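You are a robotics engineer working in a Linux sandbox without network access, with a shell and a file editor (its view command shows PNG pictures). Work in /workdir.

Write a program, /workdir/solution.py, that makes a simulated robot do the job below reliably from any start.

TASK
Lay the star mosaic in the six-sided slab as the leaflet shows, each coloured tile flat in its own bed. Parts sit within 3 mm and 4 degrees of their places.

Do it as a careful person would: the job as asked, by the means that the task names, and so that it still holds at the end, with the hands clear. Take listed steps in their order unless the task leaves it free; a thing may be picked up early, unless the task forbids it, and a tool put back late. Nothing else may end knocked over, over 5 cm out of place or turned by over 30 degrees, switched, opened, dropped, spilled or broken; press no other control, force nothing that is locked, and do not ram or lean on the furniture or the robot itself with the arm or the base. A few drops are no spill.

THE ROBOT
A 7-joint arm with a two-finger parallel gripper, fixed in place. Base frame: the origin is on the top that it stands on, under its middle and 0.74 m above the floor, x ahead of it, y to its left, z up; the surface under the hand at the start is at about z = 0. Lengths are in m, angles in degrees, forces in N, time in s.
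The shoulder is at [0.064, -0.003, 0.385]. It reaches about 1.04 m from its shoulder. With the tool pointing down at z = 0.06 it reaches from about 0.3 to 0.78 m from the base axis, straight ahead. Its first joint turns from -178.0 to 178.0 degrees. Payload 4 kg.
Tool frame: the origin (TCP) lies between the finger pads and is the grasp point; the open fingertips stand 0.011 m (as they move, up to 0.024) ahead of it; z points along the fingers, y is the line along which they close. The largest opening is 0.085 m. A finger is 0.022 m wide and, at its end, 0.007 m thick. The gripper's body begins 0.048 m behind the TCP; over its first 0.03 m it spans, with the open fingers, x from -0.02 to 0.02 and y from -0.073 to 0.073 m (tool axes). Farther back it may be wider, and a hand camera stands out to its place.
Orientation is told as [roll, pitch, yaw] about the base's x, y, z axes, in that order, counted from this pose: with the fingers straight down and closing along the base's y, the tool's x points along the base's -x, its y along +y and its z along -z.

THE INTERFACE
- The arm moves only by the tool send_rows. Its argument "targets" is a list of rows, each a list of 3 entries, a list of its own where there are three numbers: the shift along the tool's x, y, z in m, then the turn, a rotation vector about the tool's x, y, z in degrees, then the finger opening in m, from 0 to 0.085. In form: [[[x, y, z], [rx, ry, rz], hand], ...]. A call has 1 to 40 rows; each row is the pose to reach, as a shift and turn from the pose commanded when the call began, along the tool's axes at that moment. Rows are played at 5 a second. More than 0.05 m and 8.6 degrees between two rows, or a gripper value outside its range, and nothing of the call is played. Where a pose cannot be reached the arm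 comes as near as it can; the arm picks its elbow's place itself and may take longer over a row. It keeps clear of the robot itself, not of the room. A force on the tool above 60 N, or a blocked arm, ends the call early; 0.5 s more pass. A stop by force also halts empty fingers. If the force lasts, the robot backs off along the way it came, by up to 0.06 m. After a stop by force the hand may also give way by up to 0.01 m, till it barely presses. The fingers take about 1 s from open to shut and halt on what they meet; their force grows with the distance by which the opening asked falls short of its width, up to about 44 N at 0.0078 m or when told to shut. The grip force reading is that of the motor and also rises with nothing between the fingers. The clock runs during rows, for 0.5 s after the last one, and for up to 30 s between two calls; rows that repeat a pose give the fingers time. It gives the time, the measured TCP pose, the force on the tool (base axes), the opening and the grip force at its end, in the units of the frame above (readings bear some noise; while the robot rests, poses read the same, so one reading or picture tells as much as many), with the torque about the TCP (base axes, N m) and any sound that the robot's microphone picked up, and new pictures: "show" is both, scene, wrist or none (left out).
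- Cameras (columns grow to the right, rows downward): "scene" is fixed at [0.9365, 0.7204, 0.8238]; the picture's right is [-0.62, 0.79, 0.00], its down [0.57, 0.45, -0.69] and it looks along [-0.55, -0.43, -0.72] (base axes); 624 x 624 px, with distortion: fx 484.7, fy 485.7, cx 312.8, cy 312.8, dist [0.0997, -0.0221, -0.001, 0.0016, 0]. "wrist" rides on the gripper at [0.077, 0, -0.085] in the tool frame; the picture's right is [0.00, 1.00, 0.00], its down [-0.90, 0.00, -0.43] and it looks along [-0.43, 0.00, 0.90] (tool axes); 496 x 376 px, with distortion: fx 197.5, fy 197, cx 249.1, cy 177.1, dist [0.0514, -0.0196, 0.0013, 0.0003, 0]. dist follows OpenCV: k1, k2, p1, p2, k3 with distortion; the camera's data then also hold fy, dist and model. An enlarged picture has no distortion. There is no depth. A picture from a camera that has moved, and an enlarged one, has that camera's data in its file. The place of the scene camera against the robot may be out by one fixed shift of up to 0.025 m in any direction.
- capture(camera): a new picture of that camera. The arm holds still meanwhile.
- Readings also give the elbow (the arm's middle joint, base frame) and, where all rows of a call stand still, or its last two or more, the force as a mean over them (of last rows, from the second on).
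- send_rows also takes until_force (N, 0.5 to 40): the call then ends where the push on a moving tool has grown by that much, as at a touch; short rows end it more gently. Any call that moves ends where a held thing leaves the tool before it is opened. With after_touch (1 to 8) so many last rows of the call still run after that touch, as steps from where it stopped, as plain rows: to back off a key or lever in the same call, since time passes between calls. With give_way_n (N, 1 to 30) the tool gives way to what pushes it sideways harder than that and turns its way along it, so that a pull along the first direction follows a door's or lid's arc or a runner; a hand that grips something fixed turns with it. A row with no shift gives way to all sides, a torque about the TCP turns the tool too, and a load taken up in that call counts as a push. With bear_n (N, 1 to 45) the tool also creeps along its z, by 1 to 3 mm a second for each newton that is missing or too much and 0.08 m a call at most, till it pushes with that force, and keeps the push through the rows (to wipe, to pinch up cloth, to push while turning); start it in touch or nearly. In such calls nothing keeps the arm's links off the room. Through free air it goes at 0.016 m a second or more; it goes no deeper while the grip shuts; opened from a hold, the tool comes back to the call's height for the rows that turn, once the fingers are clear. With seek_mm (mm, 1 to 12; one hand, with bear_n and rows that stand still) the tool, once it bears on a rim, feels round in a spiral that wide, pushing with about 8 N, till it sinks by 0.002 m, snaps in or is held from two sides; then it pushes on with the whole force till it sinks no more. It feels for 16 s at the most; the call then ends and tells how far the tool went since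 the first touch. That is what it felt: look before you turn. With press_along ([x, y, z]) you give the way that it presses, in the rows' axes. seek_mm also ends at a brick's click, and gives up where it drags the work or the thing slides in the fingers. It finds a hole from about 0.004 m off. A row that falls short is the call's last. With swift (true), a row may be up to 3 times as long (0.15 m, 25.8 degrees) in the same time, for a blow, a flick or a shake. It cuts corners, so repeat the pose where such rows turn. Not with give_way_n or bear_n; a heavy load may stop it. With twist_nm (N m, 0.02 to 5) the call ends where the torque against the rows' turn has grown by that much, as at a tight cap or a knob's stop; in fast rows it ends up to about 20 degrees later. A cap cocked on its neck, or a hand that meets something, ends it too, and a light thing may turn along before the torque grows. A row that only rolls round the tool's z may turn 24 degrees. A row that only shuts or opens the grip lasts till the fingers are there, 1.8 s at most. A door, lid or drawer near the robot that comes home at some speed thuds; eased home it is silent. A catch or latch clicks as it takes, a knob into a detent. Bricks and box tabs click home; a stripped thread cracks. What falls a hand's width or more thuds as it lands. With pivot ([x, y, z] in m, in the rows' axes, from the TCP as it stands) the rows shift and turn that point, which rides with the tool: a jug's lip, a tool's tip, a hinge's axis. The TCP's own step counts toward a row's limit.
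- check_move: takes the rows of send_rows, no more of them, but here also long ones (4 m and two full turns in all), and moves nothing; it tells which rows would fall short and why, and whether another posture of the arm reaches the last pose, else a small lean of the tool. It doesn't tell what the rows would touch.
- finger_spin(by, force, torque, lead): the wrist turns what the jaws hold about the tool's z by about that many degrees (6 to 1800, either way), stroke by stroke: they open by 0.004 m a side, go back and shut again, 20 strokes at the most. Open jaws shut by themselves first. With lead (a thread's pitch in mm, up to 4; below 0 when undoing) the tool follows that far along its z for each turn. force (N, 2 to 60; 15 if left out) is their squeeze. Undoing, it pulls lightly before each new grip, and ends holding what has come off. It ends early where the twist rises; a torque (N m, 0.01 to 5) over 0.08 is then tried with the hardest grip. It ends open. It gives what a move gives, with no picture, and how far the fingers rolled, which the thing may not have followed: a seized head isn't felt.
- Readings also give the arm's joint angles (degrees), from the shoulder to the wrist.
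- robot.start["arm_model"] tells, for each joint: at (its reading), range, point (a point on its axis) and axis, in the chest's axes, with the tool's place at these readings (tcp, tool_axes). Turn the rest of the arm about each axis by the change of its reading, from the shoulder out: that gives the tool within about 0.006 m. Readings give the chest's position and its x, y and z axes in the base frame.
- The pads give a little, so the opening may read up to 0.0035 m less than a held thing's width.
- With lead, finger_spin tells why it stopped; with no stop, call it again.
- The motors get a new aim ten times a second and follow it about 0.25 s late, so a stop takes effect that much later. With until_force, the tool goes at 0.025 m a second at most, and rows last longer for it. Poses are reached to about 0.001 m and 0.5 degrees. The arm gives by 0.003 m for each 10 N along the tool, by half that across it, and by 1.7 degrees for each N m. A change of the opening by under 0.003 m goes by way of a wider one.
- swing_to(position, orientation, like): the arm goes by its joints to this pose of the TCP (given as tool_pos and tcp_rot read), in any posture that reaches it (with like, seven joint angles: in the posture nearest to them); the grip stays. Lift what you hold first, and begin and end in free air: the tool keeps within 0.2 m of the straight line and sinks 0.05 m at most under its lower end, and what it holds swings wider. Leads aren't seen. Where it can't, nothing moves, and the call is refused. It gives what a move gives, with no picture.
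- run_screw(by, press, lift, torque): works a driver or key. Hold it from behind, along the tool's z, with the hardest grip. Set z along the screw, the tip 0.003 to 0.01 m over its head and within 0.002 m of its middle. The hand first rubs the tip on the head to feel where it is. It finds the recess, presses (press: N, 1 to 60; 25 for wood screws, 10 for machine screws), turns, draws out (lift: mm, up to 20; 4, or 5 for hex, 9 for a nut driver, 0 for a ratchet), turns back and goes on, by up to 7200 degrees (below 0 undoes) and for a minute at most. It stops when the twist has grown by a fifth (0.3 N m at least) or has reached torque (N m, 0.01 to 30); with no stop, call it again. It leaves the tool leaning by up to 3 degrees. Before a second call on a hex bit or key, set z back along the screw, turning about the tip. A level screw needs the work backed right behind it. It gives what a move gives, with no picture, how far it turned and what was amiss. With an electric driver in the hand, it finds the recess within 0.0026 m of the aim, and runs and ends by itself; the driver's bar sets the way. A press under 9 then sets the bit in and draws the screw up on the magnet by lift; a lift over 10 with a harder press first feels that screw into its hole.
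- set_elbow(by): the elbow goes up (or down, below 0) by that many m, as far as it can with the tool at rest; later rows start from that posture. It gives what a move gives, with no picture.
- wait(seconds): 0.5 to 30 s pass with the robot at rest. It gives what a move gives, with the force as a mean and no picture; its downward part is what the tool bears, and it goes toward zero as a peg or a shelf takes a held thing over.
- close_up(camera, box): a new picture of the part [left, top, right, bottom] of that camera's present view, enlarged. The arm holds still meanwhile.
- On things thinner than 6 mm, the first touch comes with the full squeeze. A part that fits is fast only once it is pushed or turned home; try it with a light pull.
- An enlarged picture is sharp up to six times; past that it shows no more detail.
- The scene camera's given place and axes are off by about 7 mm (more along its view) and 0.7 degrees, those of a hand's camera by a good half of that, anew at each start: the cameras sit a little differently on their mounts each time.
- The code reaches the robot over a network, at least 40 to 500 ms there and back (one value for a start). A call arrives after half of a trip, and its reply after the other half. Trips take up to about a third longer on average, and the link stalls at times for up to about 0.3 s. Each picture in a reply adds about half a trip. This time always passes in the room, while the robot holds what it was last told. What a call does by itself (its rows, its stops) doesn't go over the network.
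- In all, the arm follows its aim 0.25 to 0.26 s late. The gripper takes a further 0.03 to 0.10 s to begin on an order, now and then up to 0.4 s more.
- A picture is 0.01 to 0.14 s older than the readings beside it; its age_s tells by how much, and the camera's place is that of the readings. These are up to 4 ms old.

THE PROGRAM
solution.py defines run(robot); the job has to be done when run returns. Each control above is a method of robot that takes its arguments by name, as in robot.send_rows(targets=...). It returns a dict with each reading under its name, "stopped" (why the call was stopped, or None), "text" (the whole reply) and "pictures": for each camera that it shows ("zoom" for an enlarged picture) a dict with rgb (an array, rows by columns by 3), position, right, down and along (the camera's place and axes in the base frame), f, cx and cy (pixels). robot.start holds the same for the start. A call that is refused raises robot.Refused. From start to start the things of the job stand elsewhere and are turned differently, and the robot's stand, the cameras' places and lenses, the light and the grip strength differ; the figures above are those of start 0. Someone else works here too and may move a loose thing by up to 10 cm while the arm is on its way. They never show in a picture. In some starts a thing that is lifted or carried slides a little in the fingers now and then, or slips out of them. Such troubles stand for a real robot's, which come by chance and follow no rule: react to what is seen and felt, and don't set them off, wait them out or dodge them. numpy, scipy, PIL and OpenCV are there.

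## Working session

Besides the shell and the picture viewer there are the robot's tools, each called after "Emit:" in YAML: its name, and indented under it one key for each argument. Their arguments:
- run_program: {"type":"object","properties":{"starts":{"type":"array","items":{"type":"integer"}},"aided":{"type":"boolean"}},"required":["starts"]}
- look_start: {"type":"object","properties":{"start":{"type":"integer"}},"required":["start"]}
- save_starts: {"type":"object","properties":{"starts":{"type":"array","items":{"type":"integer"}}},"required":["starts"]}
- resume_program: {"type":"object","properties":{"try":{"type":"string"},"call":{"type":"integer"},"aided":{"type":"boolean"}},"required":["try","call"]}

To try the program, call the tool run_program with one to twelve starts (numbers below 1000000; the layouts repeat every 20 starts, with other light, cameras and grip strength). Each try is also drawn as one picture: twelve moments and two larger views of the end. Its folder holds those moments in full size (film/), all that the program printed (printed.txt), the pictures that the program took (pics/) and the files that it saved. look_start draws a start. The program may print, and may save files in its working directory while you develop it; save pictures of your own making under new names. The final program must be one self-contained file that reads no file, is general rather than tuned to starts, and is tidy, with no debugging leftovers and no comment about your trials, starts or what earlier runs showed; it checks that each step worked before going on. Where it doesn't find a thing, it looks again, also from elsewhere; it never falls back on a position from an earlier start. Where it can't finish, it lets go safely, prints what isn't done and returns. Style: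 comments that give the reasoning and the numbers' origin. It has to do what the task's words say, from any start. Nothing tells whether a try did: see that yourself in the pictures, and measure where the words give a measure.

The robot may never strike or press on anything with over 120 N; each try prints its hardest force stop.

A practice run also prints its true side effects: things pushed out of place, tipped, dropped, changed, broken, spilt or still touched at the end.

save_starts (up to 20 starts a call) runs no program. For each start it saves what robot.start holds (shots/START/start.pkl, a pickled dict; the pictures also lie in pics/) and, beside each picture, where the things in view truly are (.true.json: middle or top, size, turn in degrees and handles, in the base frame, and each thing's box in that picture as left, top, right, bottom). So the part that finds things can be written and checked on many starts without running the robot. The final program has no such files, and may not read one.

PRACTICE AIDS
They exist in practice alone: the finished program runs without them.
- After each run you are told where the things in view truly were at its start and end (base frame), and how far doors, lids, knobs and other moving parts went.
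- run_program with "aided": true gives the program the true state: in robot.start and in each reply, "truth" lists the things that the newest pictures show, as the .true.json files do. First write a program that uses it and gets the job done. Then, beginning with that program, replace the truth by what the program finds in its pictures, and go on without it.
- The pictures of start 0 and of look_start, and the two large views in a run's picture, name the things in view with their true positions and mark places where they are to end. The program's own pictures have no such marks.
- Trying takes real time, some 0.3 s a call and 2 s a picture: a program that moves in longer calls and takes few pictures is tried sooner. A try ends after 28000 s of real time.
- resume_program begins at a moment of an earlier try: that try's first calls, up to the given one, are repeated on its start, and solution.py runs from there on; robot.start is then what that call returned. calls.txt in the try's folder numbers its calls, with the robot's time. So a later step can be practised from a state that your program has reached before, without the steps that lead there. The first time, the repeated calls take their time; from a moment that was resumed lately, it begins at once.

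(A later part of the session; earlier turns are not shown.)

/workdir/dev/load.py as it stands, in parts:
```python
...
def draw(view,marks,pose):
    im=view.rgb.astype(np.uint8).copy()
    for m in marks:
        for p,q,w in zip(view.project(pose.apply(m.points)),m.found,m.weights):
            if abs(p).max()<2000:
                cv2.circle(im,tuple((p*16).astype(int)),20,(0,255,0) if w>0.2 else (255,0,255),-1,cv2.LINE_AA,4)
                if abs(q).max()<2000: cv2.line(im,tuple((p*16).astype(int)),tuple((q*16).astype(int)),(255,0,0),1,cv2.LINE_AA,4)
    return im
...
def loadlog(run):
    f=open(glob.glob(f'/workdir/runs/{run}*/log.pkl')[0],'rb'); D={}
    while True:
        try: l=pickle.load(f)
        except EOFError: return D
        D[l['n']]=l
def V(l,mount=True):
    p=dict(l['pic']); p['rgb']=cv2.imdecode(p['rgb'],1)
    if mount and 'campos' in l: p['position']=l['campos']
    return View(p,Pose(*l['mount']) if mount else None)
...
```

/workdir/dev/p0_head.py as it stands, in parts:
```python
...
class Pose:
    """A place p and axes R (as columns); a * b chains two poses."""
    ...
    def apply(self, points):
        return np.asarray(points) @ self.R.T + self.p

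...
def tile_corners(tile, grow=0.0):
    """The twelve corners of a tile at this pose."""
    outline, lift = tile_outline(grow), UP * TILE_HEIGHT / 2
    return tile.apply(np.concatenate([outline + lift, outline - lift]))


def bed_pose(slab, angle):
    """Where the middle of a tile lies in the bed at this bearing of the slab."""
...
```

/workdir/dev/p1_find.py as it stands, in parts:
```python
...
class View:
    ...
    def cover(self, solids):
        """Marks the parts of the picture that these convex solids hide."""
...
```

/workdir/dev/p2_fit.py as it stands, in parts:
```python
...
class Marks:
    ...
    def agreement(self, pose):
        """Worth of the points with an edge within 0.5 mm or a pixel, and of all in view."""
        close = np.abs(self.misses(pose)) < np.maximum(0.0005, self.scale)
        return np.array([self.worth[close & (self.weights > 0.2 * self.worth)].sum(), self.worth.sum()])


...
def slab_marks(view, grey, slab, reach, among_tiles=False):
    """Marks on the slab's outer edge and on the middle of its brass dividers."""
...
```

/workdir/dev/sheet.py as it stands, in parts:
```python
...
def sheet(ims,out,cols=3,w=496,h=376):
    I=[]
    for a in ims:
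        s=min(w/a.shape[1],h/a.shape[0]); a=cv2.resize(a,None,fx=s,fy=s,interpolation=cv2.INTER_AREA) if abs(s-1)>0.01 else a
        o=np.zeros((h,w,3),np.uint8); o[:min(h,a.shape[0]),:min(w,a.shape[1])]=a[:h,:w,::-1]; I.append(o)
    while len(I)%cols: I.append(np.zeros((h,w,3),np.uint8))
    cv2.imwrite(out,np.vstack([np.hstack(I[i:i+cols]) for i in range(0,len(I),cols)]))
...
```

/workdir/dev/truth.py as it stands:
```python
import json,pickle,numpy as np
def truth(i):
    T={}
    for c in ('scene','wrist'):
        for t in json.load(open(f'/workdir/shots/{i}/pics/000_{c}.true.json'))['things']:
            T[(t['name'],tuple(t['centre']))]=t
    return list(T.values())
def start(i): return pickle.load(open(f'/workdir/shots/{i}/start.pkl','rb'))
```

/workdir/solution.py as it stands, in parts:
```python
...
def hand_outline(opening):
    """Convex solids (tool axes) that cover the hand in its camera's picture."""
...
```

View /workdir/start0/pics/000_scene.png

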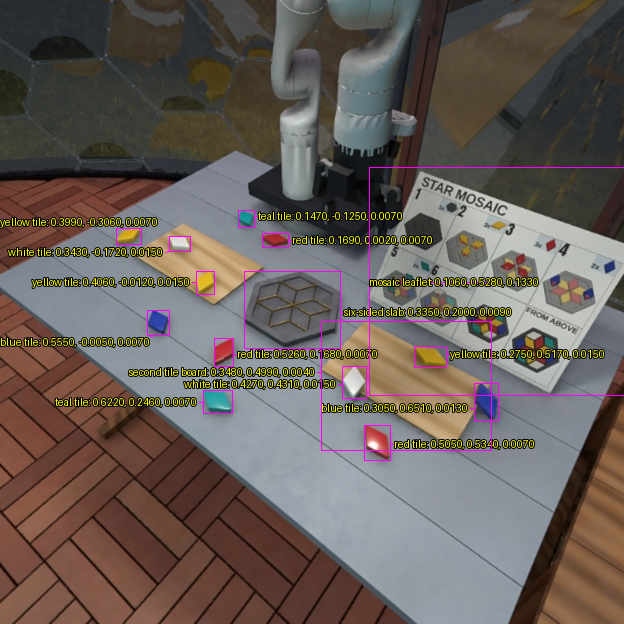

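Emit:
run_program:
  starts: [120,122,124,126,127,128]
  aided: true

```text
start 120: the program ran to its end; ended at 615 s after 558 calls; force stops 0; side effects: none; picture: runs/013_start120/film.png
truly, at the start (base frame, m): six-sided slab middle [0.335, 0.2, 0.009], turned 90.0 degrees; yellow tile middle [0.399, -0.306, 0.007], turned -1.0 degrees; red tile middle [0.526, 0.168, 0.007], turned 15.0 degrees; yellow tile middle [0.275, 0.517, 0.015], turned 91.0 degrees; red tile middle [0.169, 0.002, 0.007], turned 116.0 degrees; yellow tile middle [0.406, -0.012, 0.015], turned -156.0 degrees; red tile middle [0.505, 0.534, 0.007], turned 67.0 degrees; blue tile middle [0.555, -0.005, 0.007], turned -114.0 degrees; teal tile middle [0.622, 0.246, 0.007], turned -88.0 degrees; white tile middle [0.343, -0.172, 0.015], turned -89.0 degrees; blue tile middle [0.305, 0.651, 0.013], turned 46.0 degrees; teal tile middle [0.147, -0.125, 0.007], turned -120.0 degrees; white tile middle [0.427, 0.431, 0.015], turned 33.0 degrees; mosaic leaflet middle [0.106, 0.528, 0.133], turned 89.0 degrees; second tile board middle [0.348, 0.499, 0.004], turned 91.0 degrees
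truly, at the end (base frame, m): six-sided slab middle [0.335, 0.2, 0.009], turned 90.0 degrees; yellow tile middle [0.312, 0.237, 0.021], turned -61.0 degrees; red tile middle [0.356, 0.237, 0.021], turned 60.0 degrees; yellow tile middle [0.314, 0.163, 0.021], turned 60.0 degrees; red tile middle [0.291, 0.201, 0.021], turned -179.0 degrees; yellow tile middle [0.378, 0.199, 0.021], turned 0.0 degrees; red tile middle [0.357, 0.163, 0.021], turned 119.0 degrees; blue tile middle [0.335, 0.276, 0.021], turned -179.0 degrees; teal tile middle [0.27, 0.238, 0.021], turned -121.0 degrees; white tile middle [0.271, 0.163, 0.021], turned -61.0 degrees; blue tile middle [0.336, 0.124, 0.021], turned 0.0 degrees; teal tile middle [0.4, 0.163, 0.021], turned 60.0 degrees; white tile middle [0.4, 0.237, 0.021], turned -60.0 degrees; second tile board middle [0.348, 0.499, 0.004], turned 91.0 degrees; mosaic leaflet middle [0.106, 0.528, 0.133], turned 89.0 degrees
All twelve tiles lie in their beds.
sim time 615 real 592 cpu 49 pictures 115

start 122: the program ran to its end; ended at 571 s after 571 calls; force stops 0; side effects: none; picture: runs/013_start122/film.png
truly, at the start (base frame, m): six-sided slab middle [0.335, 0.2, 0.009], turned 90.0 degrees; yellow tile middle [0.53, -0.19, 0.007], turned 33.0 degrees; red tile middle [0.447, 0.488, 0.014], turned 33.0 degrees; yellow tile middle [0.591, 0.264, 0.007], turned -142.0 degrees; red tile middle [0.457, -0.009, 0.007], turned -108.0 degrees; yellow tile middle [0.336, 0.029, 0.015], turned 19.0 degrees; red tile middle [0.308, 0.384, 0.015], turned 27.0 degrees; blue tile middle [0.241, -0.256, 0.007], turned -76.0 degrees; teal tile middle [0.322, 0.611, 0.015], turned -139.0 degrees; white tile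 middle [0.515, 0.132, 0.007], turned 46.0 degrees; blue tile middle [0.329, 0.513, 0.015], turned 10.0 degrees; teal tile middle [0.147, 0.024, 0.007], turned -88.0 degrees; white tile middle [0.55, 0.511, 0.007], turned 149.0 degrees; mosaic leaflet middle [0.105, 0.569, 0.133], turned 95.0 degrees; second tile board middle [0.355, 0.495, 0.004], turned 90.0 degrees
truly, at the end (base frame, m): six-sided slab middle [0.335, 0.2, 0.009], turned 90.0 degrees; yellow tile middle [0.314, 0.162, 0.021], turned 60.0 degrees; red tile middle [0.357, 0.238, 0.021], turned 60.0 degrees; yellow tile middle [0.379, 0.201, 0.021], turned 0.0 degrees; red tile middle [0.357, 0.162, 0.021], turned -60.0 degrees; yellow tile middle [0.312, 0.238, 0.021], turned -60.0 degrees; red tile middle [0.292, 0.2, 0.021], turned -1.0 degrees; blue tile middle [0.335, 0.275, 0.021], turned -1.0 degrees; teal tile middle [0.4, 0.163, 0.021], turned -119.0 degrees; white tile middle [0.4, 0.238, 0.021], turned 120.0 degrees; blue tile middle [0.334, 0.125, 0.021], turned 0.0 degrees; teal tile middle [0.27, 0.237, 0.021], turned 61.0 degrees; white tile middle [0.27, 0.163, 0.021], turned -62.0 degrees; second tile board middle [0.355, 0.495, 0.004], turned 90.0 degrees
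All twelve tiles lie in their beds.
sim time 571 real 539 cpu 42 pictures 107

start 124: the program ran to its end; ended at 1083 s after 870 calls; force stops 0; side effects: none; picture: runs/013_start124/film.png
truly, at the start (base frame, m): six-sided slab middle [0.315, 0.205, 0.009], turned 90.0 degrees; yellow tile middle [0.429, -0.001, 0.015], turned 17.0 degrees; red tile middle [0.628, 0.31, 0.007], turned -9.0 degrees; yellow tile middle [0.379, 0.37, 0.015], turned -172.0 degrees; red tile middle [0.241, -0.109, 0.011], turned 7.0 degrees; yellow tile middle [0.61, 0.011, 0.007], turned 74.0 degrees; red tile middle [0.537, 0.469, 0.007], turned -22.0 degrees; blue tile middle [0.247, -0.294, 0.007], turned 102.0 degrees; teal tile middle [0.395, 0.454, 0.015], turned 170.0 degrees; white tile middle [0.345, -0.155, 0.015], turned -180.0 degrees; blue tile middle [0.317, 0.649, 0.012], turned 154.0 degrees; teal tile middle [0.145, 0.091, 0.007], turned 160.0 degrees; white tile middle [0.518, 0.148, 0.007], turned 71.0 degrees; first tile board middle [0.355, -0.095, 0.004], turned 90.0 degrees
truly, at the end (base frame, m): six-sided slab middle [0.315, 0.205, 0.009], turned 90.0 degrees; yellow tile middle [0.293, 0.242, 0.021], turned -60.0 degrees; red tile middle [0.272, 0.205, 0.021], turned 1.0 degrees; yellow tile middle [0.294, 0.168, 0.021], turned -119.0 degrees; red tile middle [0.337, 0.168, 0.021], turned 122.0 degrees; yellow tile middle [0.357, 0.205, 0.021], turned -180.0 degrees; red tile middle [0.337, 0.242, 0.021], turned -120.0 degrees; blue tile middle [0.37, -0.045, 0.027], turned 115.0 degrees; teal tile middle [0.38, 0.168, 0.021], turned 61.0 degrees; white tile middle [0.251, 0.167, 0.021], turned -60.0 degrees;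 blue tile middle [0.318, 0.279, 0.023], turned -178.0 degrees; teal tile middle [0.249, 0.242, 0.021], turned 60.0 degrees; white tile middle [0.38, 0.244, 0.021], turned 121.0 degrees; second tile board middle [0.355, 0.495, 0.004], turned 90.0 degrees; mosaic leaflet middle [0.104, 0.567, 0.133], turned 83.0 degrees
Not laid: blue
sim time 1083 real 941 cpu 173 pictures 232

start 126: the program ran to its end; ended at 558 s after 632 calls; force stops 0; side effects: none; picture: runs/013_start126/film.png
truly, at the start (base frame, m): six-sided slab middle [0.335, 0.25, 0.009], turned 90.0 degrees; yellow tile middle [0.399, -0.224, 0.015], turned -118.0 degrees; red tile middle [0.325, 0.452, 0.015], turned -85.0 degrees; yellow tile middle [0.379, 0.651, 0.015], turned 107.0 degrees; red tile middle [0.451, 0.03, 0.015], turned -162.0 degrees; yellow tile middle [0.153, -0.059, 0.007], turned -100.0 degrees; red tile middle [0.489, 0.42, 0.007], turned -67.0 degrees; blue tile middle [0.273, -0.233, 0.013], turned 38.0 degrees; teal tile middle [0.401, 0.445, 0.015], turned -81.0 degrees; white tile middle [0.395, -0.091, 0.015], turned 18.0 degrees; blue tile middle [0.449, 0.76, 0.007], turned -71.0 degrees; teal tile middle [0.263, 0.027, 0.007], turned 63.0 degrees; white tile middle [0.589, 0.507, 0.007], turned -19.0 degrees; mosaic leaflet middle [0.109, 0.63, 0.133], turned 86.0 degrees; second tile board middle [0.355, 0.545, 0.004], turned 90.0 degrees
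truly, at the end (base frame, m): six-sided slab middle [0.335, 0.25, 0.009], turned 90.0 degrees; yellow tile middle [0.314, 0.288, 0.021], turned -60.0 degrees; red tile middle [0.356, 0.212, 0.021], turned -60.0 degrees; yellow tile middle [0.378, 0.249, 0.021], turned -180.0 degrees; red tile middle [0.291, 0.25, 0.021], turned 180.0 degrees; yellow tile middle [0.314, 0.212, 0.021], turned -119.0 degrees; red tile middle [0.359, 0.287, 0.023], turned -123.0 degrees; blue tile middle [0.335, 0.324, 0.021], turned 0.0 degrees; teal tile middle [0.27, 0.288, 0.021], turned -119.0 degrees; white tile middle [0.27, 0.212, 0.021], turned -60.0 degrees; blue tile middle [0.336, 0.174, 0.021], turned 1.0 degrees; teal tile middle [0.4, 0.212, 0.021], turned 60.0 degrees; white tile middle [0.4, 0.287, 0.021], turned 119.0 degrees
All twelve tiles lie in their beds.
sim time 558 real 536 cpu 48 pictures 116

start 127: the program ran to its end; ended at 505 s after 403 calls; force stops 0; side effects: none; picture: runs/013_start127/film.png
truly, at the start (base frame, m): six-sided slab middle [0.33, 0.188, 0.009], turned -172.0 degrees; yellow tile middle [0.291, 0.011, 0.015], turned 166.0 degrees; red tile middle [0.295, 0.386, 0.015], turned -153.0 degrees; yellow tile middle [0.309, 0.498, 0.015], turned -81.0 degrees; red tile middle [0.158, -0.072, 0.007], turned -24.0 degrees; yellow tile middle [0.421, -0.107, 0.015], turned -141.0 degrees; red tile middle [0.445, 0.614, 0.014], turned 5.0 degrees; blue tile middle [0.245, -0.219, 0.011], turned 155.0 degrees; teal tile middle [0.497, 0.459, 0.007], turned 117.0 degrees; white tile middle [0.241, -0.311, 0.007], turned -109.0 degrees; blue tile middle [0.308, 0.598, 0.015], turned -90.0 degrees; teal tile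 middle [0.547, 0.087, 0.007], turned -60.0 degrees; white tile middle [0.415, 0.489, 0.015], turned 107.0 degrees; mosaic leaflet middle [0.109, 0.546, 0.133], turned 93.0 degrees; second tile board middle [0.355, 0.499, 0.004], turned 90.0 degrees
truly, at the end (base frame, m): six-sided slab middle [0.33, 0.188, 0.009], turned -172.0 degrees; yellow tile middle [0.369, 0.172, 0.021], turned 158.0 degrees; red tile middle [0.336, 0.145, 0.021], turned 98.0 degrees; yellow tile middle [0.323, 0.23, 0.021], turned -82.0 degrees; red tile middle [0.289, 0.204, 0.021], turned -22.0 degrees; yellow tile middle [0.295, 0.16, 0.021], turned -142.0 degrees; red tile middle [0.363, 0.215, 0.021], turned -141.0 degrees; blue tile middle [0.357, 0.257, 0.021], turned -22.0 degrees; teal tile middle [0.282, 0.246, 0.021], turned 38.0 degrees; white tile middle [0.404, 0.199, 0.021], turned -80.0 degrees; blue tile middle [0.301, 0.119, 0.021], turned -21.0 degrees; teal tile middle [0.376, 0.13, 0.021], turned -142.0 degrees; white tile middle [0.255, 0.177, 0.021], turned 97.0 degrees; first tile board middle [0.355, -0.095, 0.004], turned 90.0 degrees
All twelve tiles lie in their beds.
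sim time 504 real 442 cpu 34 pictures 90

start 128: the program ran to its end; ended at 701 s after 479 calls; force stops 0; side effects: none; picture: runs/013_start128/film.png
truly, at the start (base frame, m): six-sided slab middle [0.352, 0.094, 0.009], turned 85.0 degrees; yellow tile middle [0.303, -0.429, 0.007], turned -176.0 degrees; red tile middle [0.553, 0.318, 0.007], turned 153.0 degrees; yellow tile middle [0.372, 0.28, 0.015], turned -5.0 degrees; red tile middle [0.193, -0.144, 0.007], turned 111.0 degrees; yellow tile middle [0.454, -0.092, 0.013], turned -179.0 degrees; red tile middle [0.369, 0.606, 0.007], turned 94.0 degrees; blue tile middle [0.11, -0.21, 0.007], turned -96.0 degrees; teal tile middle [0.508, 0.404, 0.007], turned 10.0 degrees; white tile middle [0.475, -0.195, 0.007], turned 111.0 degrees; blue tile middle [0.292, 0.481, 0.015], turned -12.0 degrees; teal tile middle [0.309, -0.095, 0.015], turned -86.0 degrees; white tile middle [0.422, 0.493, 0.015], turned -146.0 degrees; second tile board middle [0.355, 0.395, 0.004], turned 90.0 degrees
truly, at the end (base frame, m): six-sided slab middle [0.352, 0.094, 0.009], turned 85.0 degrees; yellow tile middle [0.333, 0.133, 0.021], turned -65.0 degrees; red tile middle [0.377, 0.13, 0.021], turned 56.0 degrees; yellow tile middle [0.326, 0.059, 0.021], turned -124.0 degrees; red tile middle [0.309, 0.098, 0.021], turned 175.0 degrees; yellow tile middle [0.394, 0.091, 0.021], turned 175.0 degrees; red tile middle [0.371, 0.055, 0.021], turned 116.0 degrees; blue tile middle [0.358, 0.17, 0.021], turned -5.0 degrees; teal tile middle [0.29, 0.137, 0.021], turned 56.0 degrees; white tile middle [0.42, 0.126, 0.021], turned 115.0 degrees; blue tile middle [0.346, 0.02, 0.021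], turned -4.0 degrees; teal tile middle [0.413, 0.051, 0.021], turned 54.0 degrees; white tile middle [0.283, 0.063, 0.021], turned 116.0 degrees; second tile board middle [0.355, 0.395, 0.004], turned 90.0 degrees
All twelve tiles lie in their beds.
sim time 701 real 555 cpu 38 pictures 103
```

```bash
cd /workdir && grep -h seatfit runs/013_start12*/out.txt | awk '{print}' | grep -v "tilt0 " | head -40; echo; grep -n "^fill\|^= \|^  *topple\|^  *square_up\|set_down\|STOPPED\|NOTE" runs/013_start126/out.txt | head -60
```

```text
    seatfit 1.00 <-0.2 -0.4 2.2 y1.0 t0.0> #52 [err [ 0.9  1.9 -0. ] y1.7 tilt8 blue t]
  seatfit 0.71 <-0.5 0.1 2.2 y1.4 t0.0> #143 [err [-1.4  2.3 -0. ] y1.9 tilt8 blue t]
  seatfit 0.68 <-0.2 -0.0 2.3 y1.7 t0.0> #185 [err [-1.3  1.7  0.1] y2.2 tilt8 blue t]
  seatfit 0.66 <-0.5 0.0 2.3 y1.4 t0.0> #187 [err [-1.   1.6  0.1] y1.9 tilt8 blue t]
  seatfit 0.89 <-2.2 0.3 1.0 y2.2 t0.0> #188 [err [-1.3  1.7 -1.2] y1.6 tilt8 blue t]
  seatfit 0.76 <-1.4 -0.0 3.3 y0.8 t0.0> #228 [err [-0.2  0.9  1.1] y0.2 tilt8 blue t]
    seatfit 0.82 <1.4 -0.4 2.5 y0.2 t0.0> #45 [err [0.8 1.  0.3] y2.0 tilt8 red ti]
  seatfit 0.76 <-0.1 -0.8 -0.7 y-1.6 t0.0> #110 [err [-1.2  2.  -2.9] y-0.0 tilt8 red ti]
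    seatfit 0.68 <0.0 -0.9 1.8 y0.2 t0.0> #49 [err [ 0.6 -7.1 -0.4] y-10.0 tilt8 red ti]
    seatfit 0.68 <0.1 -0.8 1.6 y0.2 t0.0> #51 [err [ 0.7 -7.1 -0.6] y-10.0 tilt8 red ti]
    seatfit 0.76 <1.5 0.3 0.5 y5.4 t0.0> #52 [err [-1.3 -0.8 -1.7] y-0.7 tilt7 red ti]
    seatfit 0.61 <1.1 -0.0 2.2 y3.5 t0.0> #57 [err [ 1.2 -1.1 -0. ] y-2.6 tilt7 red ti]
    seatfit 0.71 <-0.0 0.1 4.3 y2.1 t0.0> #59 [err [ 0.1 -2.2  2.1] y-4.0 tilt7 red ti]

28:= -> True 
29:fill yellow 30 @39
57:= -> True 
58:fill yellow 150 @75
235:  set_down False @122
237:      STOPPED stopped in row 9: the force on the tool changed by as much as was aske [-0.1, -0.9, -0.1]
272:= -> True 
273:fill yellow 270 @156
307:= -> True 
308:fill red 90 @184
337:= -> True 
338:fill red 210 @211
367:= -> True 
368:fill red 330 @237
385:      STOPPED stopped in row 5: the held thing left the tool; the commanded pose is  [1.3, -0.3, 0.1]
394:= -> True 
395:fill blue 0 @259
431:= -> True 
432:fill blue 180 @290
444:  set_down False @303
446:      STOPPED stopped in row 9: the force on the tool changed by as much as was aske [-0.2, 0.8, 0.2]
484:= -> True 
485:fill teal 60 @340
499:      STOPPED stopped in row 5: the held thing left the tool; the commanded pose is  [-0.7, 0.9, -0.6]
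537:  set_down False @388
539:      STOPPED stopped in row 9: the force on the tool changed by as much as was aske [-0.3, 0.2, 0.3]
577:= -> True 
578:fill teal 240 @423
612:= -> True 
613:fill white 120 @459
658:= -> True 
659:fill white 300 @498
691:= -> True 
698:= -> True 
703:= -> True 
708:= -> True 
713:= -> True 
718:= -> True 
723:= -> True 
728:= -> True 
733:= -> True 
738:= -> True 
743:= -> True 
748:= -> True 
753:= -> True 
```

```bash
cd /workdir && grep -n "^fill\|^= \|^  *topple\|^  *square_up\|set_down\|STOPPED\|NOTE\|inspect" runs/013_start124/out.txt | head -90
```

```text
27:= -> True 
28:fill yellow 30 @36
54:= -> True 
55:fill yellow 150 @66
83:= -> True 
84:fill yellow 270 @90
106:      STOPPED stopped in row 2: the force on the tool changed by as much as was aske [0.0, -0.9, 1.3]
115:= -> True 
116:fill red 90 @116
130:      STOPPED stopped in row 7: the held thing left the tool; the commanded pose is  [0.0, 0.1, -0.3]
140:  inspect red <591.8 307.0 9.0 y0.0 t0.0> @141
172:= -> True 
173:fill red 210 @165
176:  inspect red <237.3 -109.9 9.0 y10.0 t0.0> @168
205:= -> True 
206:fill red 330 @193
209:  inspect red <533.8 467.0 9.0 y160.0 t0.0> @196
239:= -> True 
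240:fill blue 0 @218
272:= -> True 
273:fill blue 180 @248
288:      STOPPED stopped in row 9: the held thing left the tool; the commanded pose is  [-0.8, 0.4, -0.5]
342:= -> False 
343:fill teal 60 @416
357:  set_down False @431
359:      STOPPED stopped in row 8: the force on the tool changed by as much as was aske [0.0, -0.6, 1.1]
365:  inspect teal <504.3 -0.7 9.0 y60.0 t0.0> @441
397:= -> True 
398:fill teal 240 @464
401:  inspect teal <392.0 453.0 9.0 y170.0 t0.0> @466
434:= -> True 
435:fill white 120 @491
466:= -> True 
467:fill white 300 @518
496:  inspect white <201.0 653.0 9.0 y80.0 t0.0> @588
506:  inspect white <207.0 745.0 9.0 y100.0 t0.0> @598
516:  inspect white <189.0 549.0 9.0 y90.0 t0.0> @608
526:  inspect white <193.0 567.0 9.0 y80.0 t0.0> @622
537:  inspect white <179.0 447.0 9.0 y80.0 t0.0> @638
551:  inspect white <518.3 147.1 9.0 y70.0 t0.0> @662
582:= -> True 
590:= -> True 
595:= -> True 
600:= -> True 
605:= -> True 
610:= -> True 
615:= -> True 
620:= -> True 
625:= -> True 
630:= -> True 
635:= -> True 
640:= -> True 
641:fill blue 180 @707
696:= -> False 
703:= -> True 
708:= -> True 
713:= -> True 
718:= -> True 
723:= -> True 
728:= -> True 
733:= -> False 
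739:= -> False 
750:= -> None 
755:= -> True 
760:= -> True 
765:= -> False 
771:= -> True 
776:= -> True 
781:= -> True 
782:fill blue 180 @912
830:= -> False 
837:= -> True 
842:= -> True 
847:= -> True 
852:= -> True 
857:= -> True 
862:= -> True 
867:= -> True 
872:= -> True 
877:= -> True 
882:= -> True 
887:= -> True 
```

```bash
cd /workdir && sed -n 368,394p runs/013_start126/out.txt | cut -c1-200; echo ......; sed -n 240,342p runs/013_start124/out.txt | cut -c1-200
```

```text
fill red 330 @237
  go -> True [39.4, 0.57, 0.14, -106.74, 0.0, 0.0] j[38, 51, -3, 78, 2, 51, 72] sunk0.00
  note_tiles -> (w1.48(591,503),r1.44(489,421),t1.41(403,445)) #41 n=3
  take red <489.1 421.0 9.0 y110.0 t0.0> 330 (lay,move) @240
    go -> True [44.45, 0.6, 0.06, -84.45, 0.0, 0.0] j[41, 62, -8, 71, 9, 48, 90] sunk0.00
    best -> (1.000,<489.0 420.7 7.0 y111.9 t0.0>) #42 [err [0.  0.7 0. ] y-1.1 tilt0 red ti]
    go -> True [44.44, 0.6, 0.06, -82.56, 0.0, -0.0] j[40, 62, -8, 71, 10, 47, 92] sunk0.00
    close_on <489.0 420.7 7.0 y111.9 t0.0> (<489.0 420.7 31.6 y141.9 t0.0>,120,lay) @245
      feel -> True err [-0.4 -0.7 -0.5] F[-0.5, -0.1, 0.5]
      grip 0.000 -> None 0.0383
    = -> True 
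  = -> (<489.0 420.7 31.6 y141.9 t0.0>,120,lay) 
  lay red 330 @250
    go -> True [43.83, 0.41, 0.07, -135.18, -0.0, 0.0] j[47, 46, 4, 113, -8, 22, 52] sunk-0.00
      best -> (0.971,<359.6 287.6 49.8 y58.2 t0.0>) #43 [err [ 0.6 -0.4 -0.2] y-0.8 tilt0 red ti]
    measure_held -> True <0.6 0.5 24.1 y30.8 t0.4>
    fit_slab -> (0.925,<334.6 250.6 0.0 y88.7 t0.0>) #44 [err [-0.4  0.6 -9. ] y-1.3 tilt0 six-si]
      STOPPED stopped in row 5: the held thing left the tool; the commanded pose is  [1.3, -0.3, 0.1]
    feel -> False err [ 1.  -0.2  4. ] F[1.3, -0.3, 0.1]
    grip 0.008 -> None 0.0081
  = -> True 
  seated red 330 @257
    go -> True [35.56, 0.36, 0.09, -126.19, 0.0, 0.0] j[36, 40, 2, 124, -4, 16, 58] sunk0.00
    fit_slab -> (0.475,<336.3 250.0 0.0 y88.8 t0.0>) #45 [err [ 1.3 -0.  -9. ] y-1.2 tilt0 six-si]
    seatfit 0.82 <1.4 -0.4 2.5 y0.2 t0.0> #45 [err [0.8 1.  0.3] y2.0 tilt8 red ti]
  = -> True 
= -> True 
......
fill blue 0 @218
  go -> True [70.48, 0.62, 0.14, -192.96, 0.0, 0.0] j[83, 60, 29, 64, -28, 63, 4] sunk0.01
  note_tiles -> (b1.40(316,651),t1.06(410,447),w1.01(176,553),w0.96(178,447)) #46 n=5
  take blue <316.3 651.1 9.0 y160.0 t0.0> 0 (lay,move) @221
    go -> True [68.51, 0.7, 0.06, -238.51, 0.0, 0.0] j[78, 77, 35, 39, -37, 71, -45] sunk0.02
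    best -> (0.911,<312.5 648.7 7.9 y154.5 t12.9>) #47 [err [-4.5 -0.3 -4.1] y0.5 tilt18 blue t]
    go -> True [69.1, 0.7, 0.06, -305.22, -2.47, 1.45] j[80, 81, 45, 32, -43, 78, -114] sunk0.02
    best -> (1.000,<316.3 648.9 12.4 y154.7 t17.9>) #48 [err [-0.7 -0.1  0.4] y0.7 tilt18 blue t]
    go -> True [67.61, 0.7, 0.06, -306.51, 16.81, -1.29] j[70, 78, 37, 38, -55, 76, -101] sunk0.02
    best -> (0.943,<316.5 648.8 11.6 y154.4 t15.7>) #49 [err [-0.5 -0.2 -0.4] y0.4 tilt18 blue t]
    go -> True [68.01, 0.7, 0.07, -306.01, 10.24, 2.89] j[70, 83, 41, 23, -51, 85, -112] sunk0.01
    close_on <316.5 648.8 11.6 y154.4 t15.7> (<318.0 653.3 36.3 y-58.5 t10.6>,60,lay) @232
      feel -> True err [-0.8  1.4  0.3] F[-0.4, 0.4, 0.4]
      feel -> True err [ 0.2 -0.6  0.2] F[-0.5, 0.1, -0.4]
      grip 0.000 -> None 0.0382
    = -> True 
  = -> (<318.0 653.3 36.3 y-58.5 t10.6>,60,lay) 
  lay blue 0 @238
    go -> True [47.32, 0.38, 0.08, -255.81, 19.39, 4.9] j[46, 50, 20, 113, -52, 43, -14] sunk0.01
      best -> (0.927,<312.9 280.0 50.0 y-177.9 t0.0>) #50 [err [-0.1  0.  -1. ] y1.1 tilt2 blue t]
    measure_held -> True <4.4 0.2 25.1 y147.8 t20.2>
    fit_slab -> (0.475,<319.4 203.9 -0.0 y91.5 t0.0>) #51 [err [ 4.4 -1.1 -9. ] y1.5 tilt0 six-si]
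    fit_slab -> (0.675,<319.8 203.6 -0.0 y91.5 t0.0>) #51 [err [ 4.8 -1.4 -9. ] y1.5 tilt0 six-si]
    feel -> True err [-0.4 -0.7  0.1] F[0.3, -0.3, -0.8]
    feel -> True err [-0.2 -0.1 -0.3] F[0.6, 0.5, -0.6]
    grip 0.046 -> None 0.046
  = -> True 
  seated blue 0 @247
    go -> True [59.07, 0.36, 0.09, -267.4, 0.0, 0.0] j[78, 44, 27, 123, -50, 24, -39] sunk0.01
    fit_slab -> (0.311,<321.0 204.5 -0.0 y91.7 t0.0>) #52 [err [ 6.  -0.5 -9. ] y1.7 tilt0 six-si]
    seatfit 1.00 <-0.2 -0.4 2.2 y1.0 t0.0> #52 [err [ 0.9  1.9 -0. ] y1.7 tilt8 blue t]
  = -> True 
= -> True 
fill blue 180 @248
  go -> True [-43.63, 0.35, 0.14, -280.42, 0.0, 0.0] j[-4, 45, 58, 127, -60, 43, -40] sunk0.06
  note_tiles -> (w1.50(345,-152),b1.48(247,-296)) #53 n=2
  take blue <247.3 -295.9 9.0 y100.0 t0.0> 180 (lay,move) @253
      ELBOW {'by': 0.0623800986492179} [-31  33  17 126 -23  24 -77] 2.700000000000017
    go -> True [-57.67, 0.35, 0.06, -232.33, 0.0, 0.0] j[-56, 45, 2, 125, -10, 10, -42] sunk0.00
    best -> (1.000,<246.9 -294.7 7.0 y103.3 t0.0>) #54 [err [-0.1 -0.7 -0. ] y1.3 tilt0 blue t]
    go -> True [-57.61, 0.35, 0.06, -229.07, -0.0, -0.0] j[-56, 45, 2, 126, -9, 10, -40] sunk-0.00
    close_on <246.9 -294.7 7.0 y103.3 t0.0> (<246.9 -294.7 31.6 y-106.7 t0.0>,60,lay) @259
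      feel -> True err [-0.9  0.7 -0.9] F[-0.1, 0.5, 0.4]
      feel -> True err [-0.8 -0.5  0.1] F[0.4, -0.4, -0.8]
      grip 0.000 -> None 0.0387
    = -> True 
  = -> (<246.9 -294.7 31.6 y-106.7 t0.0>,60,lay) 
  lay blue 180 @264
      STOPPED stopped in row 9: the held thing left the tool; the commanded pose is  [-0.8, 0.4, -0.5]
    go -> False [26.04, 0.29, 0.07, -234.53, -0.0, -0.0] j[-7, 41, 2, 132, -8, 7, -44] sunk0.00
  = -> False 
  go -> True [4.23, 0.27, 0.14, -245.45, 0.0, 0.0] j[8, 29, 6, 139, -12, 12, -52] sunk-0.00
  note_tiles -> (w1.20(513,151)) #55 n=1
  go -> True [-18.9, 0.36, 0.24, -49.61, 0.0, 0.0] j[-54, 29, -48, 115, 30, 48, 100] sunk0.02
  note_tiles -> (w1.49(345,-159)) #56 n=1
  go -> True [-70.0, 0.45, 0.33, -180.0, 0.0, 0.0] j[-71, 23, -1, 92, 1, 65, -1] sunk-0.00
  note_tiles -> (t1.49(132,85),r1.48(249,199),w1.48(510,139),w1.46(330,-170)) #57 n=9
  note_tiles -> (t1.48(137,80),t1.40(380,464),w1.31(347,-151)) #58 n=3
  go -> True [1.79, 0.27, 0.14, -254.23, 0.0, 0.0] j[0, 29, -2, 139, 3, 12, -77] sunk0.00
  note_tiles -> (w1.07(510,141)) #59 n=1
  go -> True [-23.21, 0.35, 0.24, -49.22, 0.0, 0.0] j[-69, 37, -67, 117, 42, 54, 87] sunk0.05
  note_tiles -> (w1.49(346,-157)) #60 n=1
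    ELBOW {'by': 0.05376831758202516} [-47  23 -30 118  16  43 114] 2.3000000000000114
  go -> True [70.0, 0.45, 0.33, -180.0, 0.0, 0.0] j[50, 26, -29, 92, 13, 66, -12] sunk0.01
  note_tiles -> (t1.49(132,85),r1.48(249,199),w1.48(510,139),w1.46(330,-170)) #61 n=10
  note_tiles -> (t1.49(152,95),w1.47(521,155),t1.38(395,458),w1.15(35,305)) #62 n=5
  go -> True [-27.18, 0.28, 0.14, -105.26, 0.0, 0.0] j[-35, 29, -10, 138, 19, 14, 55] sunk0.00
  note_tiles -> (w1.49(346,-155),t1.12(146,73)) #63 n=2
  go -> True [-0.69, 0.34, 0.24, -311.75, 0.0, 0.0] j[32, 22, 43, 121, -21, 44, -108] sunk0.01
  note_tiles -> (t1.21(146,81),w1.11(510,141)) #64 n=2
  go -> True [-35.0, 0.45, 0.33, -180.0, 0.0, 0.0] j[-20, 24, 23, 92, -10, 66, 9] sunk0.00
  note_tiles -> (t1.49(132,85),r1.48(249,199),w1.48(510,139),w1.46(330,-170)) #65 n=10
  note_tiles -> (t1.49(143,80),w1.47(509,149),w1.44(341,-154),t1.29(389,458)) #66 n=5
  go -> True [1.79, 0.27, 0.14, -254.23, 0.0, 0.0] j[14, 28, 16, 140, -32, 14, -41] sunk-0.00
  note_tiles -> (w1.06(508,141)) #67 n=1
  go -> True [-23.21, 0.35, 0.24, -49.22, 0.0, 0.0] j[-46, 23, -29, 118, 16, 43, 114] sunk0.01
  note_tiles -> (w1.49(346,-157)) #68 n=1
  go -> True [35.0, 0.45, 0.33, -180.0, 0.0, 0.0] j[38, 23, 5, 92, -2, 65, 3] sunk0.00
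  note_tiles -> (t1.49(132,85),w1.48(510,139),w1.45(330,-170),t1.41(384,454)) #69 n=9
  note_tiles -> (t1.50(152,89),w1.46(518,152),t1.37(389,455),w0.66(188,638)) #70 n=4
  go -> True [-27.18, 0.28, 0.14, -105.26, 0.0, 0.0] j[-26, 29, 2, 138, -5, 13, 80] sunk-0.00
  note_tiles -> (w1.50(346,-155),t1.09(146,73)) #71 n=2
  go -> True [-0.69, 0.34, 0.24, -311.75, 0.0, 0.0] j[48, 31, 68, 122, -37, 52, -90] sunk0.04
  note_tiles -> (t1.22(146,81),w1.11(510,141)) #72 n=2
    ELBOW {'by': 0.04149872236323371} [  25   20   33  121  -16   43 -114] 2.3999999999999773
  go -> True [0.0, 0.45, 0.33, -180.0, 0.0, 0.0] j[2, 23, 3, 92, -1, 65, 1] sunk-0.00
  note_tiles -> (t1.49(132,85),r1.48(249,199),w1.48(510,139),y1.45(276,157)) #73 n=12
  note_tiles -> (t1.50(146,83),t1.47(383,455),w1.47(347,-160),w1.46(515,146)) #74 n=5
  go -> True [-105.0, 0.45, 0.33, -180.0, 0.0, 0.0] j[-78, 26, 40, 92, -18, 68, 17] sunk0.01
  note_tiles -> (t1.49(132,85),r1.48(249,199),w1.48(510,139),w1.46(330,-170)) #75 n=9
  note_tiles -> () #76 n=0
  go -> True [-27.18, 0.28, 0.14, -105.26, 0.0, 0.0] j[-30, 29, -4, 138, 8, 14, 67] sunk0.00
  note_tiles -> (w1.49(346,-155),t1.04(146,71)) #77 n=2
  go -> True [-0.69, 0.34, 0.24, -311.75, 0.0, 0.0] j[41, 26, 56, 121, -29, 48, -100] sunk0.02
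  note_tiles -> (w1.26(354,-155),t1.22(146,81),w1.11(510,141)) #78 n=3
  go -> True [100.0, 0.45, 0.33, -180.0, 0.0, 0.0] j[90, 24, -14, 91, 6, 66, -6] sunk0.00
  note_tiles -> (t1.49(132,85),r1.48(249,199),w1.48(510,139),w1.46(330,-170)) #79 n=10
  note_tiles -> (w1.44(518,161),t1.44(398,461),w0.57(377,-154),w1.04(143,266)) #80 n=6
  go -> True [1.79, 0.27, 0.14, -254.23, 0.0, 0.0] j[15, 29, 18, 140, -36, 15, -36] sunk0.01
  note_tiles -> (w1.07(510,141)) #81 n=1
  go -> True [-23.21, 0.35, 0.24, -49.22, 0.0, 0.0] j[-42, 22, -23, 118, 12, 43, 118] sunk0.01
  note_tiles -> (w1.49(344,-157)) #82 n=1
= -> False 
```

```bash
cd /workdir && cat > /tmp/a.py <<'E'
exec(open('/workdir/dev/load.py').read())
D=loadlog('013_start124')
ims=[]
for n in (50,51,52):
    l=D[n]; v=V(l); 
    ts=[t for t in l['truth'] if 'slab' in t['name']]
    slab=Pose(*D[49]['slab'])
    print(slab.p, slab.yaw)
    if n==51:
        tool=Pose(*l['tool']); solids=[tool.apply(s) for s in hand_outline(l['gap'])]+[tile_corners(bed_pose(slab,a),0.003) for a in l['laid']]+[tile_corners(tool*Pose(*l['held']),0.004)]
        v.cover(solids)
        m=slab_marks(v,l['grey'],slab,0.0015)
        print([x.agreement(slab) for x in m])
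        ims.append(draw(v,m,slab))
    else: ims.append(v.rgb.astype(np.uint8))
    print(v.rgb.shape)
sheet(ims,'/workdir/view/a.png',3,620,480)
E
python /tmp/a.py; grep -h "fit_slab" runs/013_start12*/out.txt | awk '{print}' | sed 's/.*-> (//' | awk -F, '{print $1}' | sort -n | awk '{a[NR]=$1} END{for(i=1;i<=20;i++) printf "%s ", a[int(NR*i/20)]; print ""}'
```

```text
[ 0.31626586  0.20469418 -0.00000023] 91.51124751046186
(375, 496, 3)
[ 0.31626586  0.20469418 -0.00000023] 91.51124751046186
[array([ 4., 35.]), array([0., 0.])]
(375, 496, 3)
[ 0.31626586  0.20469418 -0.00000023] 91.51124751046186
(375, 496, 3)
0.375 0.431 0.463 0.509 0.550 0.585 0.608 0.636 0.673 0.702 0.732 0.766 0.818 0.900 0.950 0.971 0.983 1.000 1.000 1.000 
```

View /workdir/view/a.png

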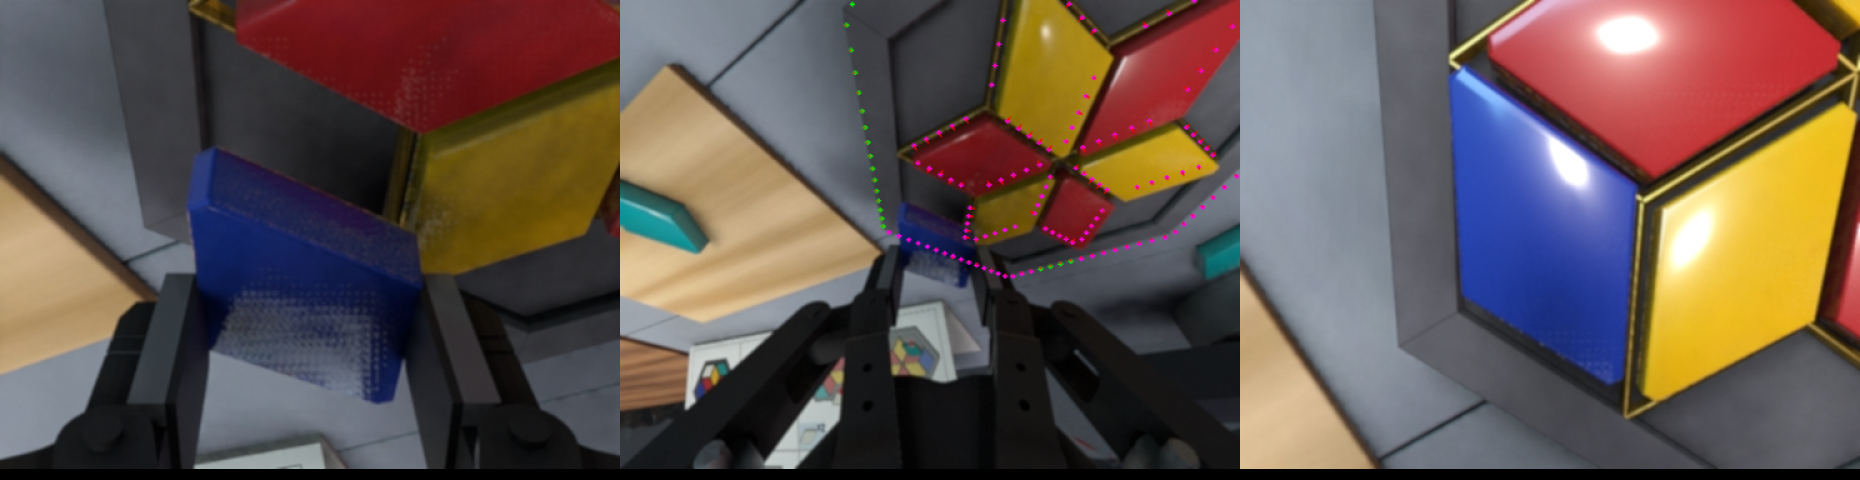

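```bash
cd /workdir && grep -h "^    calibrate -> \|^  *calibrate ->" runs/013_start12*/out.txt runs/010*/out.txt | cut -c1-200; sed -n 1,28p runs/013_start124/out.txt | cut -c1-200
```

```text
    calibrate -> (0.980,<-4.8 1.6 1.5 y-1.0 t0.3>,<335.0 199.8 0.0 y30.9 t0.0>) [-0.15  0.29 -1.  ] [err [-0.  -0.2 -9. ] y0.9 tilt0 six-si]
    calibrate -> (0.990,<2.5 0.0 8.7 y0.2 t0.2>,<334.8 200.3 0.0 y29.6 t0.0>) [0.12 0.1  0.17] [err [-0.2  0.3 -9. ] y-0.4 tilt0 six-si]
    calibrate -> (0.977,<-3.6 2.2 -6.9 y-1.0 t0.7>,<315.3 205.1 0.0 y31.4 t0.0>) [-0.37  0.63 -1.04] [err [ 0.3  0.1 -9. ] y1.4 tilt0 six-si]
    calibrate -> (0.996,<2.7 0.5 -2.5 y1.4 t0.3>,<335.1 250.0 0.0 y28.7 t0.0>) [-0.04 -0.32  1.38] [err [ 0.1 -0.  -9. ] y-1.3 tilt0 six-si]
    calibrate -> (0.978,<7.3 -1.4 1.4 y1.2 t0.7>,<329.1 188.1 0.0 y7.1 t0.0>) [-0.59 -0.31  1.23] [err [-0.9  0.1 -9. ] y-0.9 tilt0 six-si]
    calibrate -> (0.980,<1.7 2.5 0.4 y-0.7 t0.6>,<351.7 94.4 0.0 y25.9 t0.0>) [ 0.1   0.61 -0.68] [err [-0.3  0.4 -9. ] y0.9 tilt0 six-si]
    calibrate -> (0.987,<-0.3 4.0 0.4 y0.3 t0.3>,<334.0 200.4 0.0 y29.9 t0.0>) [0.25 0.03 0.26] [err [-1.   0.4 -9. ] y-0.1 tilt0 six-si]
    calibrate -> (0.987,<-1.5 -3.4 2.6 y-0.5 t0.4>,<334.8 201.2 0.0 y30.3 t0.0>) [-0.31 -0.19 -0.46] [err [-0.2  1.2 -9. ] y0.3 tilt0 six-si]
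    calibrate -> (0.982,<1.4 -1.4 -2.0 y0.2 t0.3>,<314.4 204.8 0.0 y30.1 t0.0>) [ 0.21 -0.24  0.25] [err [-0.6 -0.2 -9. ] y0.1 tilt0 six-si]
    calibrate -> (0.987,<-3.5 -0.8 4.6 y-1.2 t0.6>,<421.2 110.4 0.0 y11.9 t0.0>) [-0.35  0.54 -1.2 ] [err [ 1.2 -0.6 -9. ] y0.9 tilt0 six-si]
    calibrate -> (0.994,<-0.7 -1.0 1.0 y-0.1 t0.3>,<304.8 240.4 0.0 y34.4 t0.0>) [-0.13  0.24 -0.07] [err [-1.2 -0.6 -9. ] y0.4 tilt0 six-si]
    calibrate -> (0.993,<-4.5 1.9 10.7 y-0.3 t0.4>,<333.9 199.5 0.0 y30.9 t0.0>) [-0.29  0.25 -0.27] [err [-1.1 -0.5 -9. ] y0.9 tilt0 six-si]
    calibrate -> (0.968,<-1.6 3.6 -7.6 y0.1 t0.3>,<307.4 198.6 0.0 y57.9 t0.0>) [-0.11  0.24  0.14] [err [ 0.4 -0.4 -9. ] y-0.1 tilt0 six-si]
survey @0
  go -> True [-50.0, 0.36, 0.33, -150.0, 0.0, 0.0] j[-44, 12, 8, 108, -2, 60, 32] sunk0.00
  find_leaflet -> (0.778,<166.0 574.0 0.0 y84.0 t0.0>) 
  find_slab -> (0.700,<290.0 215.0 0.0 y27.0 t0.0>) 
  find_leaflet -> (0.778,<166.0 574.0 0.0 y84.0 t0.0>) 
  find_slab -> (1.012,<299.0 215.0 0.0 y30.0 t0.0>) 
  calibrate [0.299 0.215 0.   ] @8
    go -> True [41.97, 0.32, 0.19, -90.0, 0.0, 0.0] j[16, 27, -34, 126, 28, 33, 62] sunk0.01
    find_slab -> (1.491,<313.0 208.0 0.0 y30.0 t0.0>) 
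    fit_slab -> (0.994,<315.6 206.2 -7.7 y30.2 t0.6>) #4 [err [  0.6   1.2 -16.7] y0.2 tilt0 six-si]
    go -> True [38.9, 0.33, 0.19, -270.0, 0.0, 0.0] j[52, 24, 17, 126, -13, 32, -76] sunk0.00
    find_slab -> (1.524,<317.6 202.2 0.0 y30.0 t0.0>) 
    fit_slab -> (0.956,<314.7 203.6 -7.3 y30.2 t0.7>) #5 [err [ -0.3  -1.4 -16.3] y0.2 tilt0 six-si]
    go -> True [38.64, 0.33, 0.08, -270.0, 0.0, 0.0] j[43, 40, 6, 130, -22, 11, -68] sunk-0.00
    find_slab -> (1.136,<316.7 199.6 0.0 y30.0 t0.0>) 
    fit_slab -> (0.994,<314.2 204.0 -7.5 y30.2 t0.6>) #6 [err [ -0.8  -1.  -16.5] y0.2 tilt0 six-si]
    go -> True [38.75, 0.33, 0.08, -180.0, 0.0, 0.0] j[35, 41, -5, 130, 20, 10, -20] sunk0.00
    find_slab -> (1.110,<319.2 206.0 0.0 y30.0 t0.0>) 
    fit_slab -> (1.000,<316.4 203.9 -7.6 y30.2 t0.5>) #7 [err [  1.4  -1.1 -16.6] y0.2 tilt0 six-si]
    go -> True [38.49, 0.33, 0.08, -90.0, 0.0, 0.0] j[21, 44, -23, 129, 58, 18, 33] sunk0.01
    find_slab -> (1.094,<312.4 208.9 0.0 y30.0 t0.0>) 
    fit_slab -> (0.933,<316.4 206.1 -7.7 y30.2 t0.5>) #8 [err [  1.4   1.1 -16.7] y0.2 tilt0 six-si]
    calibrate -> (0.977,<-3.6 2.2 -6.9 y-1.0 t0.7>,<315.3 205.1 0.0 y31.4 t0.0>) [-0.37  0.63 -1.04] [err [ 0.3  0.1 -9. ] y1.4 tilt0 six-si]
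  = -> True 
  note_tiles -> (b1.50(234,-308),y1.48(369,370),w1.45(510,139),w1.45(330,-170)) #8 n=15
  note_tiles -> (b1.50(234,-308),t1.49(132,85),r1.49(225,-119),y1.49(417,-14)) #8 n=12
= -> True 
fill yellow 30 @36
```

```bash
cd /workdir && grep -n "square_up" runs/013_start128/out.txt; awk 'NR>=150 && NR<=300' runs/013_start128/out.txt | grep -n -A75 -B22 square_up | cut -c1-190 | head -130
```

```text
284:  square_up 330 @366
113-    = -> True 
114-  = -> (<553.4 317.0 32.3 y123.8 t3.2>,60,lay) 
115-  lay red 330 @347
116-    go -> True [22.41, 0.34, 0.07, -176.52, -0.0, -0.0] j[25, 43, 5, 127, -19, 10, 23] sunk0.00
117-      best -> (0.889,<375.0 128.0 48.0 y56.4 t0.0>) #47 [err [-0. -1.  1.] y0.4 tilt3 red ti]
118-    measure_held -> True <-0.1 0.2 24.4 y-30.5 t0.1>
119-    fit_slab -> (0.976,<351.9 93.8 0.0 y85.9 t0.0>) #48 [err [-0.1 -0.2 -9. ] y0.9 tilt0 six-si]
120-      STOPPED stopped in row 4: the held thing left the tool; the commanded pose is  [0.1, -0.3, -0.8]
121-    feel -> False err [ 0.2  0.5 11.3] F[0.1, -0.3, -0.8]
122-    grip 0.008 -> None 0.0081
123-  = -> True 
124-  seated red 330 @360
125-    go -> True [21.61, 0.27, 0.1, -176.36, 0.0, 0.0] j[22, 37, 1, 141, -19, 2, 23] sunk-0.00
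126-    fit_slab -> (0.613,<351.5 94.5 0.0 y85.8 t0.0>) #49 [err [-0.5  0.5 -9. ] y0.8 tilt0 six-si]
127-    seatfit 0.68 <0.0 -0.9 1.8 y0.2 t0.0> #49 [err [ 0.6 -7.1 -0.4] y-10.0 tilt8 red ti]
128-  = -> False 
129-  fit_slab -> (0.833,<351.6 94.7 0.0 y85.9 t0.0>) #50 [err [-0.4  0.7 -9. ] y0.9 tilt0 six-si]
130-  seated red 330 @362
131-    go -> True [21.63, 0.27, 0.1, -175.72, 0.0, 0.0] j[22, 37, 1, 141, -19, 2, 24] sunk-0.00
132-    fit_slab -> (0.661,<351.7 94.4 0.0 y85.9 t0.0>) #51 [err [-0.3  0.4 -9. ] y0.9 tilt0 six-si]
133-    seatfit 0.68 <0.1 -0.8 1.6 y0.2 t0.0> #51 [err [ 0.7 -7.1 -0.6] y-10.0 tilt8 red ti]
134-  = -> False 
135:  square_up 330 @366
136-    go -> True [22.46, 0.34, 0.07, -176.52, -0.0, -0.0] j[27, 43, 6, 127, -19, 11, 22] sunk-0.00
137-    feel -> True err [-0.5  0.8 -0.1] F[-0.2, 0.6, 0.4]
138-    grip 0.039 -> None 0.0393
139-    grip 0.050 -> None 0.0504
140-    go -> True [22.46, 0.34, 0.07, -116.52, -0.0, -0.0] j[20, 43, -3, 126, 11, 11, 53] sunk-0.00
141-    feel -> True err [-0.7 -0.2 -0.4] F[-0.7, -0.4, -0.4]
142-    grip 0.039 -> None 0.0391
143-    grip 0.050 -> None 0.0504
144-  = -> None 
145-  seated red 330 @385
146-    go -> True [10.22, 0.31, 0.1, -104.56, 0.0, 0.0] j[6, 39, -5, 131, 16, 11, 60] sunk0.00
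147-    fit_slab -> (0.532,<350.9 93.9 0.0 y86.0 t0.0>) #52 [err [-1.1 -0.1 -9. ] y1.0 tilt0 six-si]
148-    seatfit 0.76 <1.5 0.3 0.5 y5.4 t0.0> #52 [err [-1.3 -0.8 -1.7] y-0.7 tilt7 red ti]
149-  = -> False 
150-  go -> True [-3.6, 0.31, 0.14, -90.7, 0.0, 0.0] j[-11, 30, -10, 132, 15, 19, 74] sunk0.00
151-  note_tiles -> (t1.50(309,-98)) #53 n=1
```

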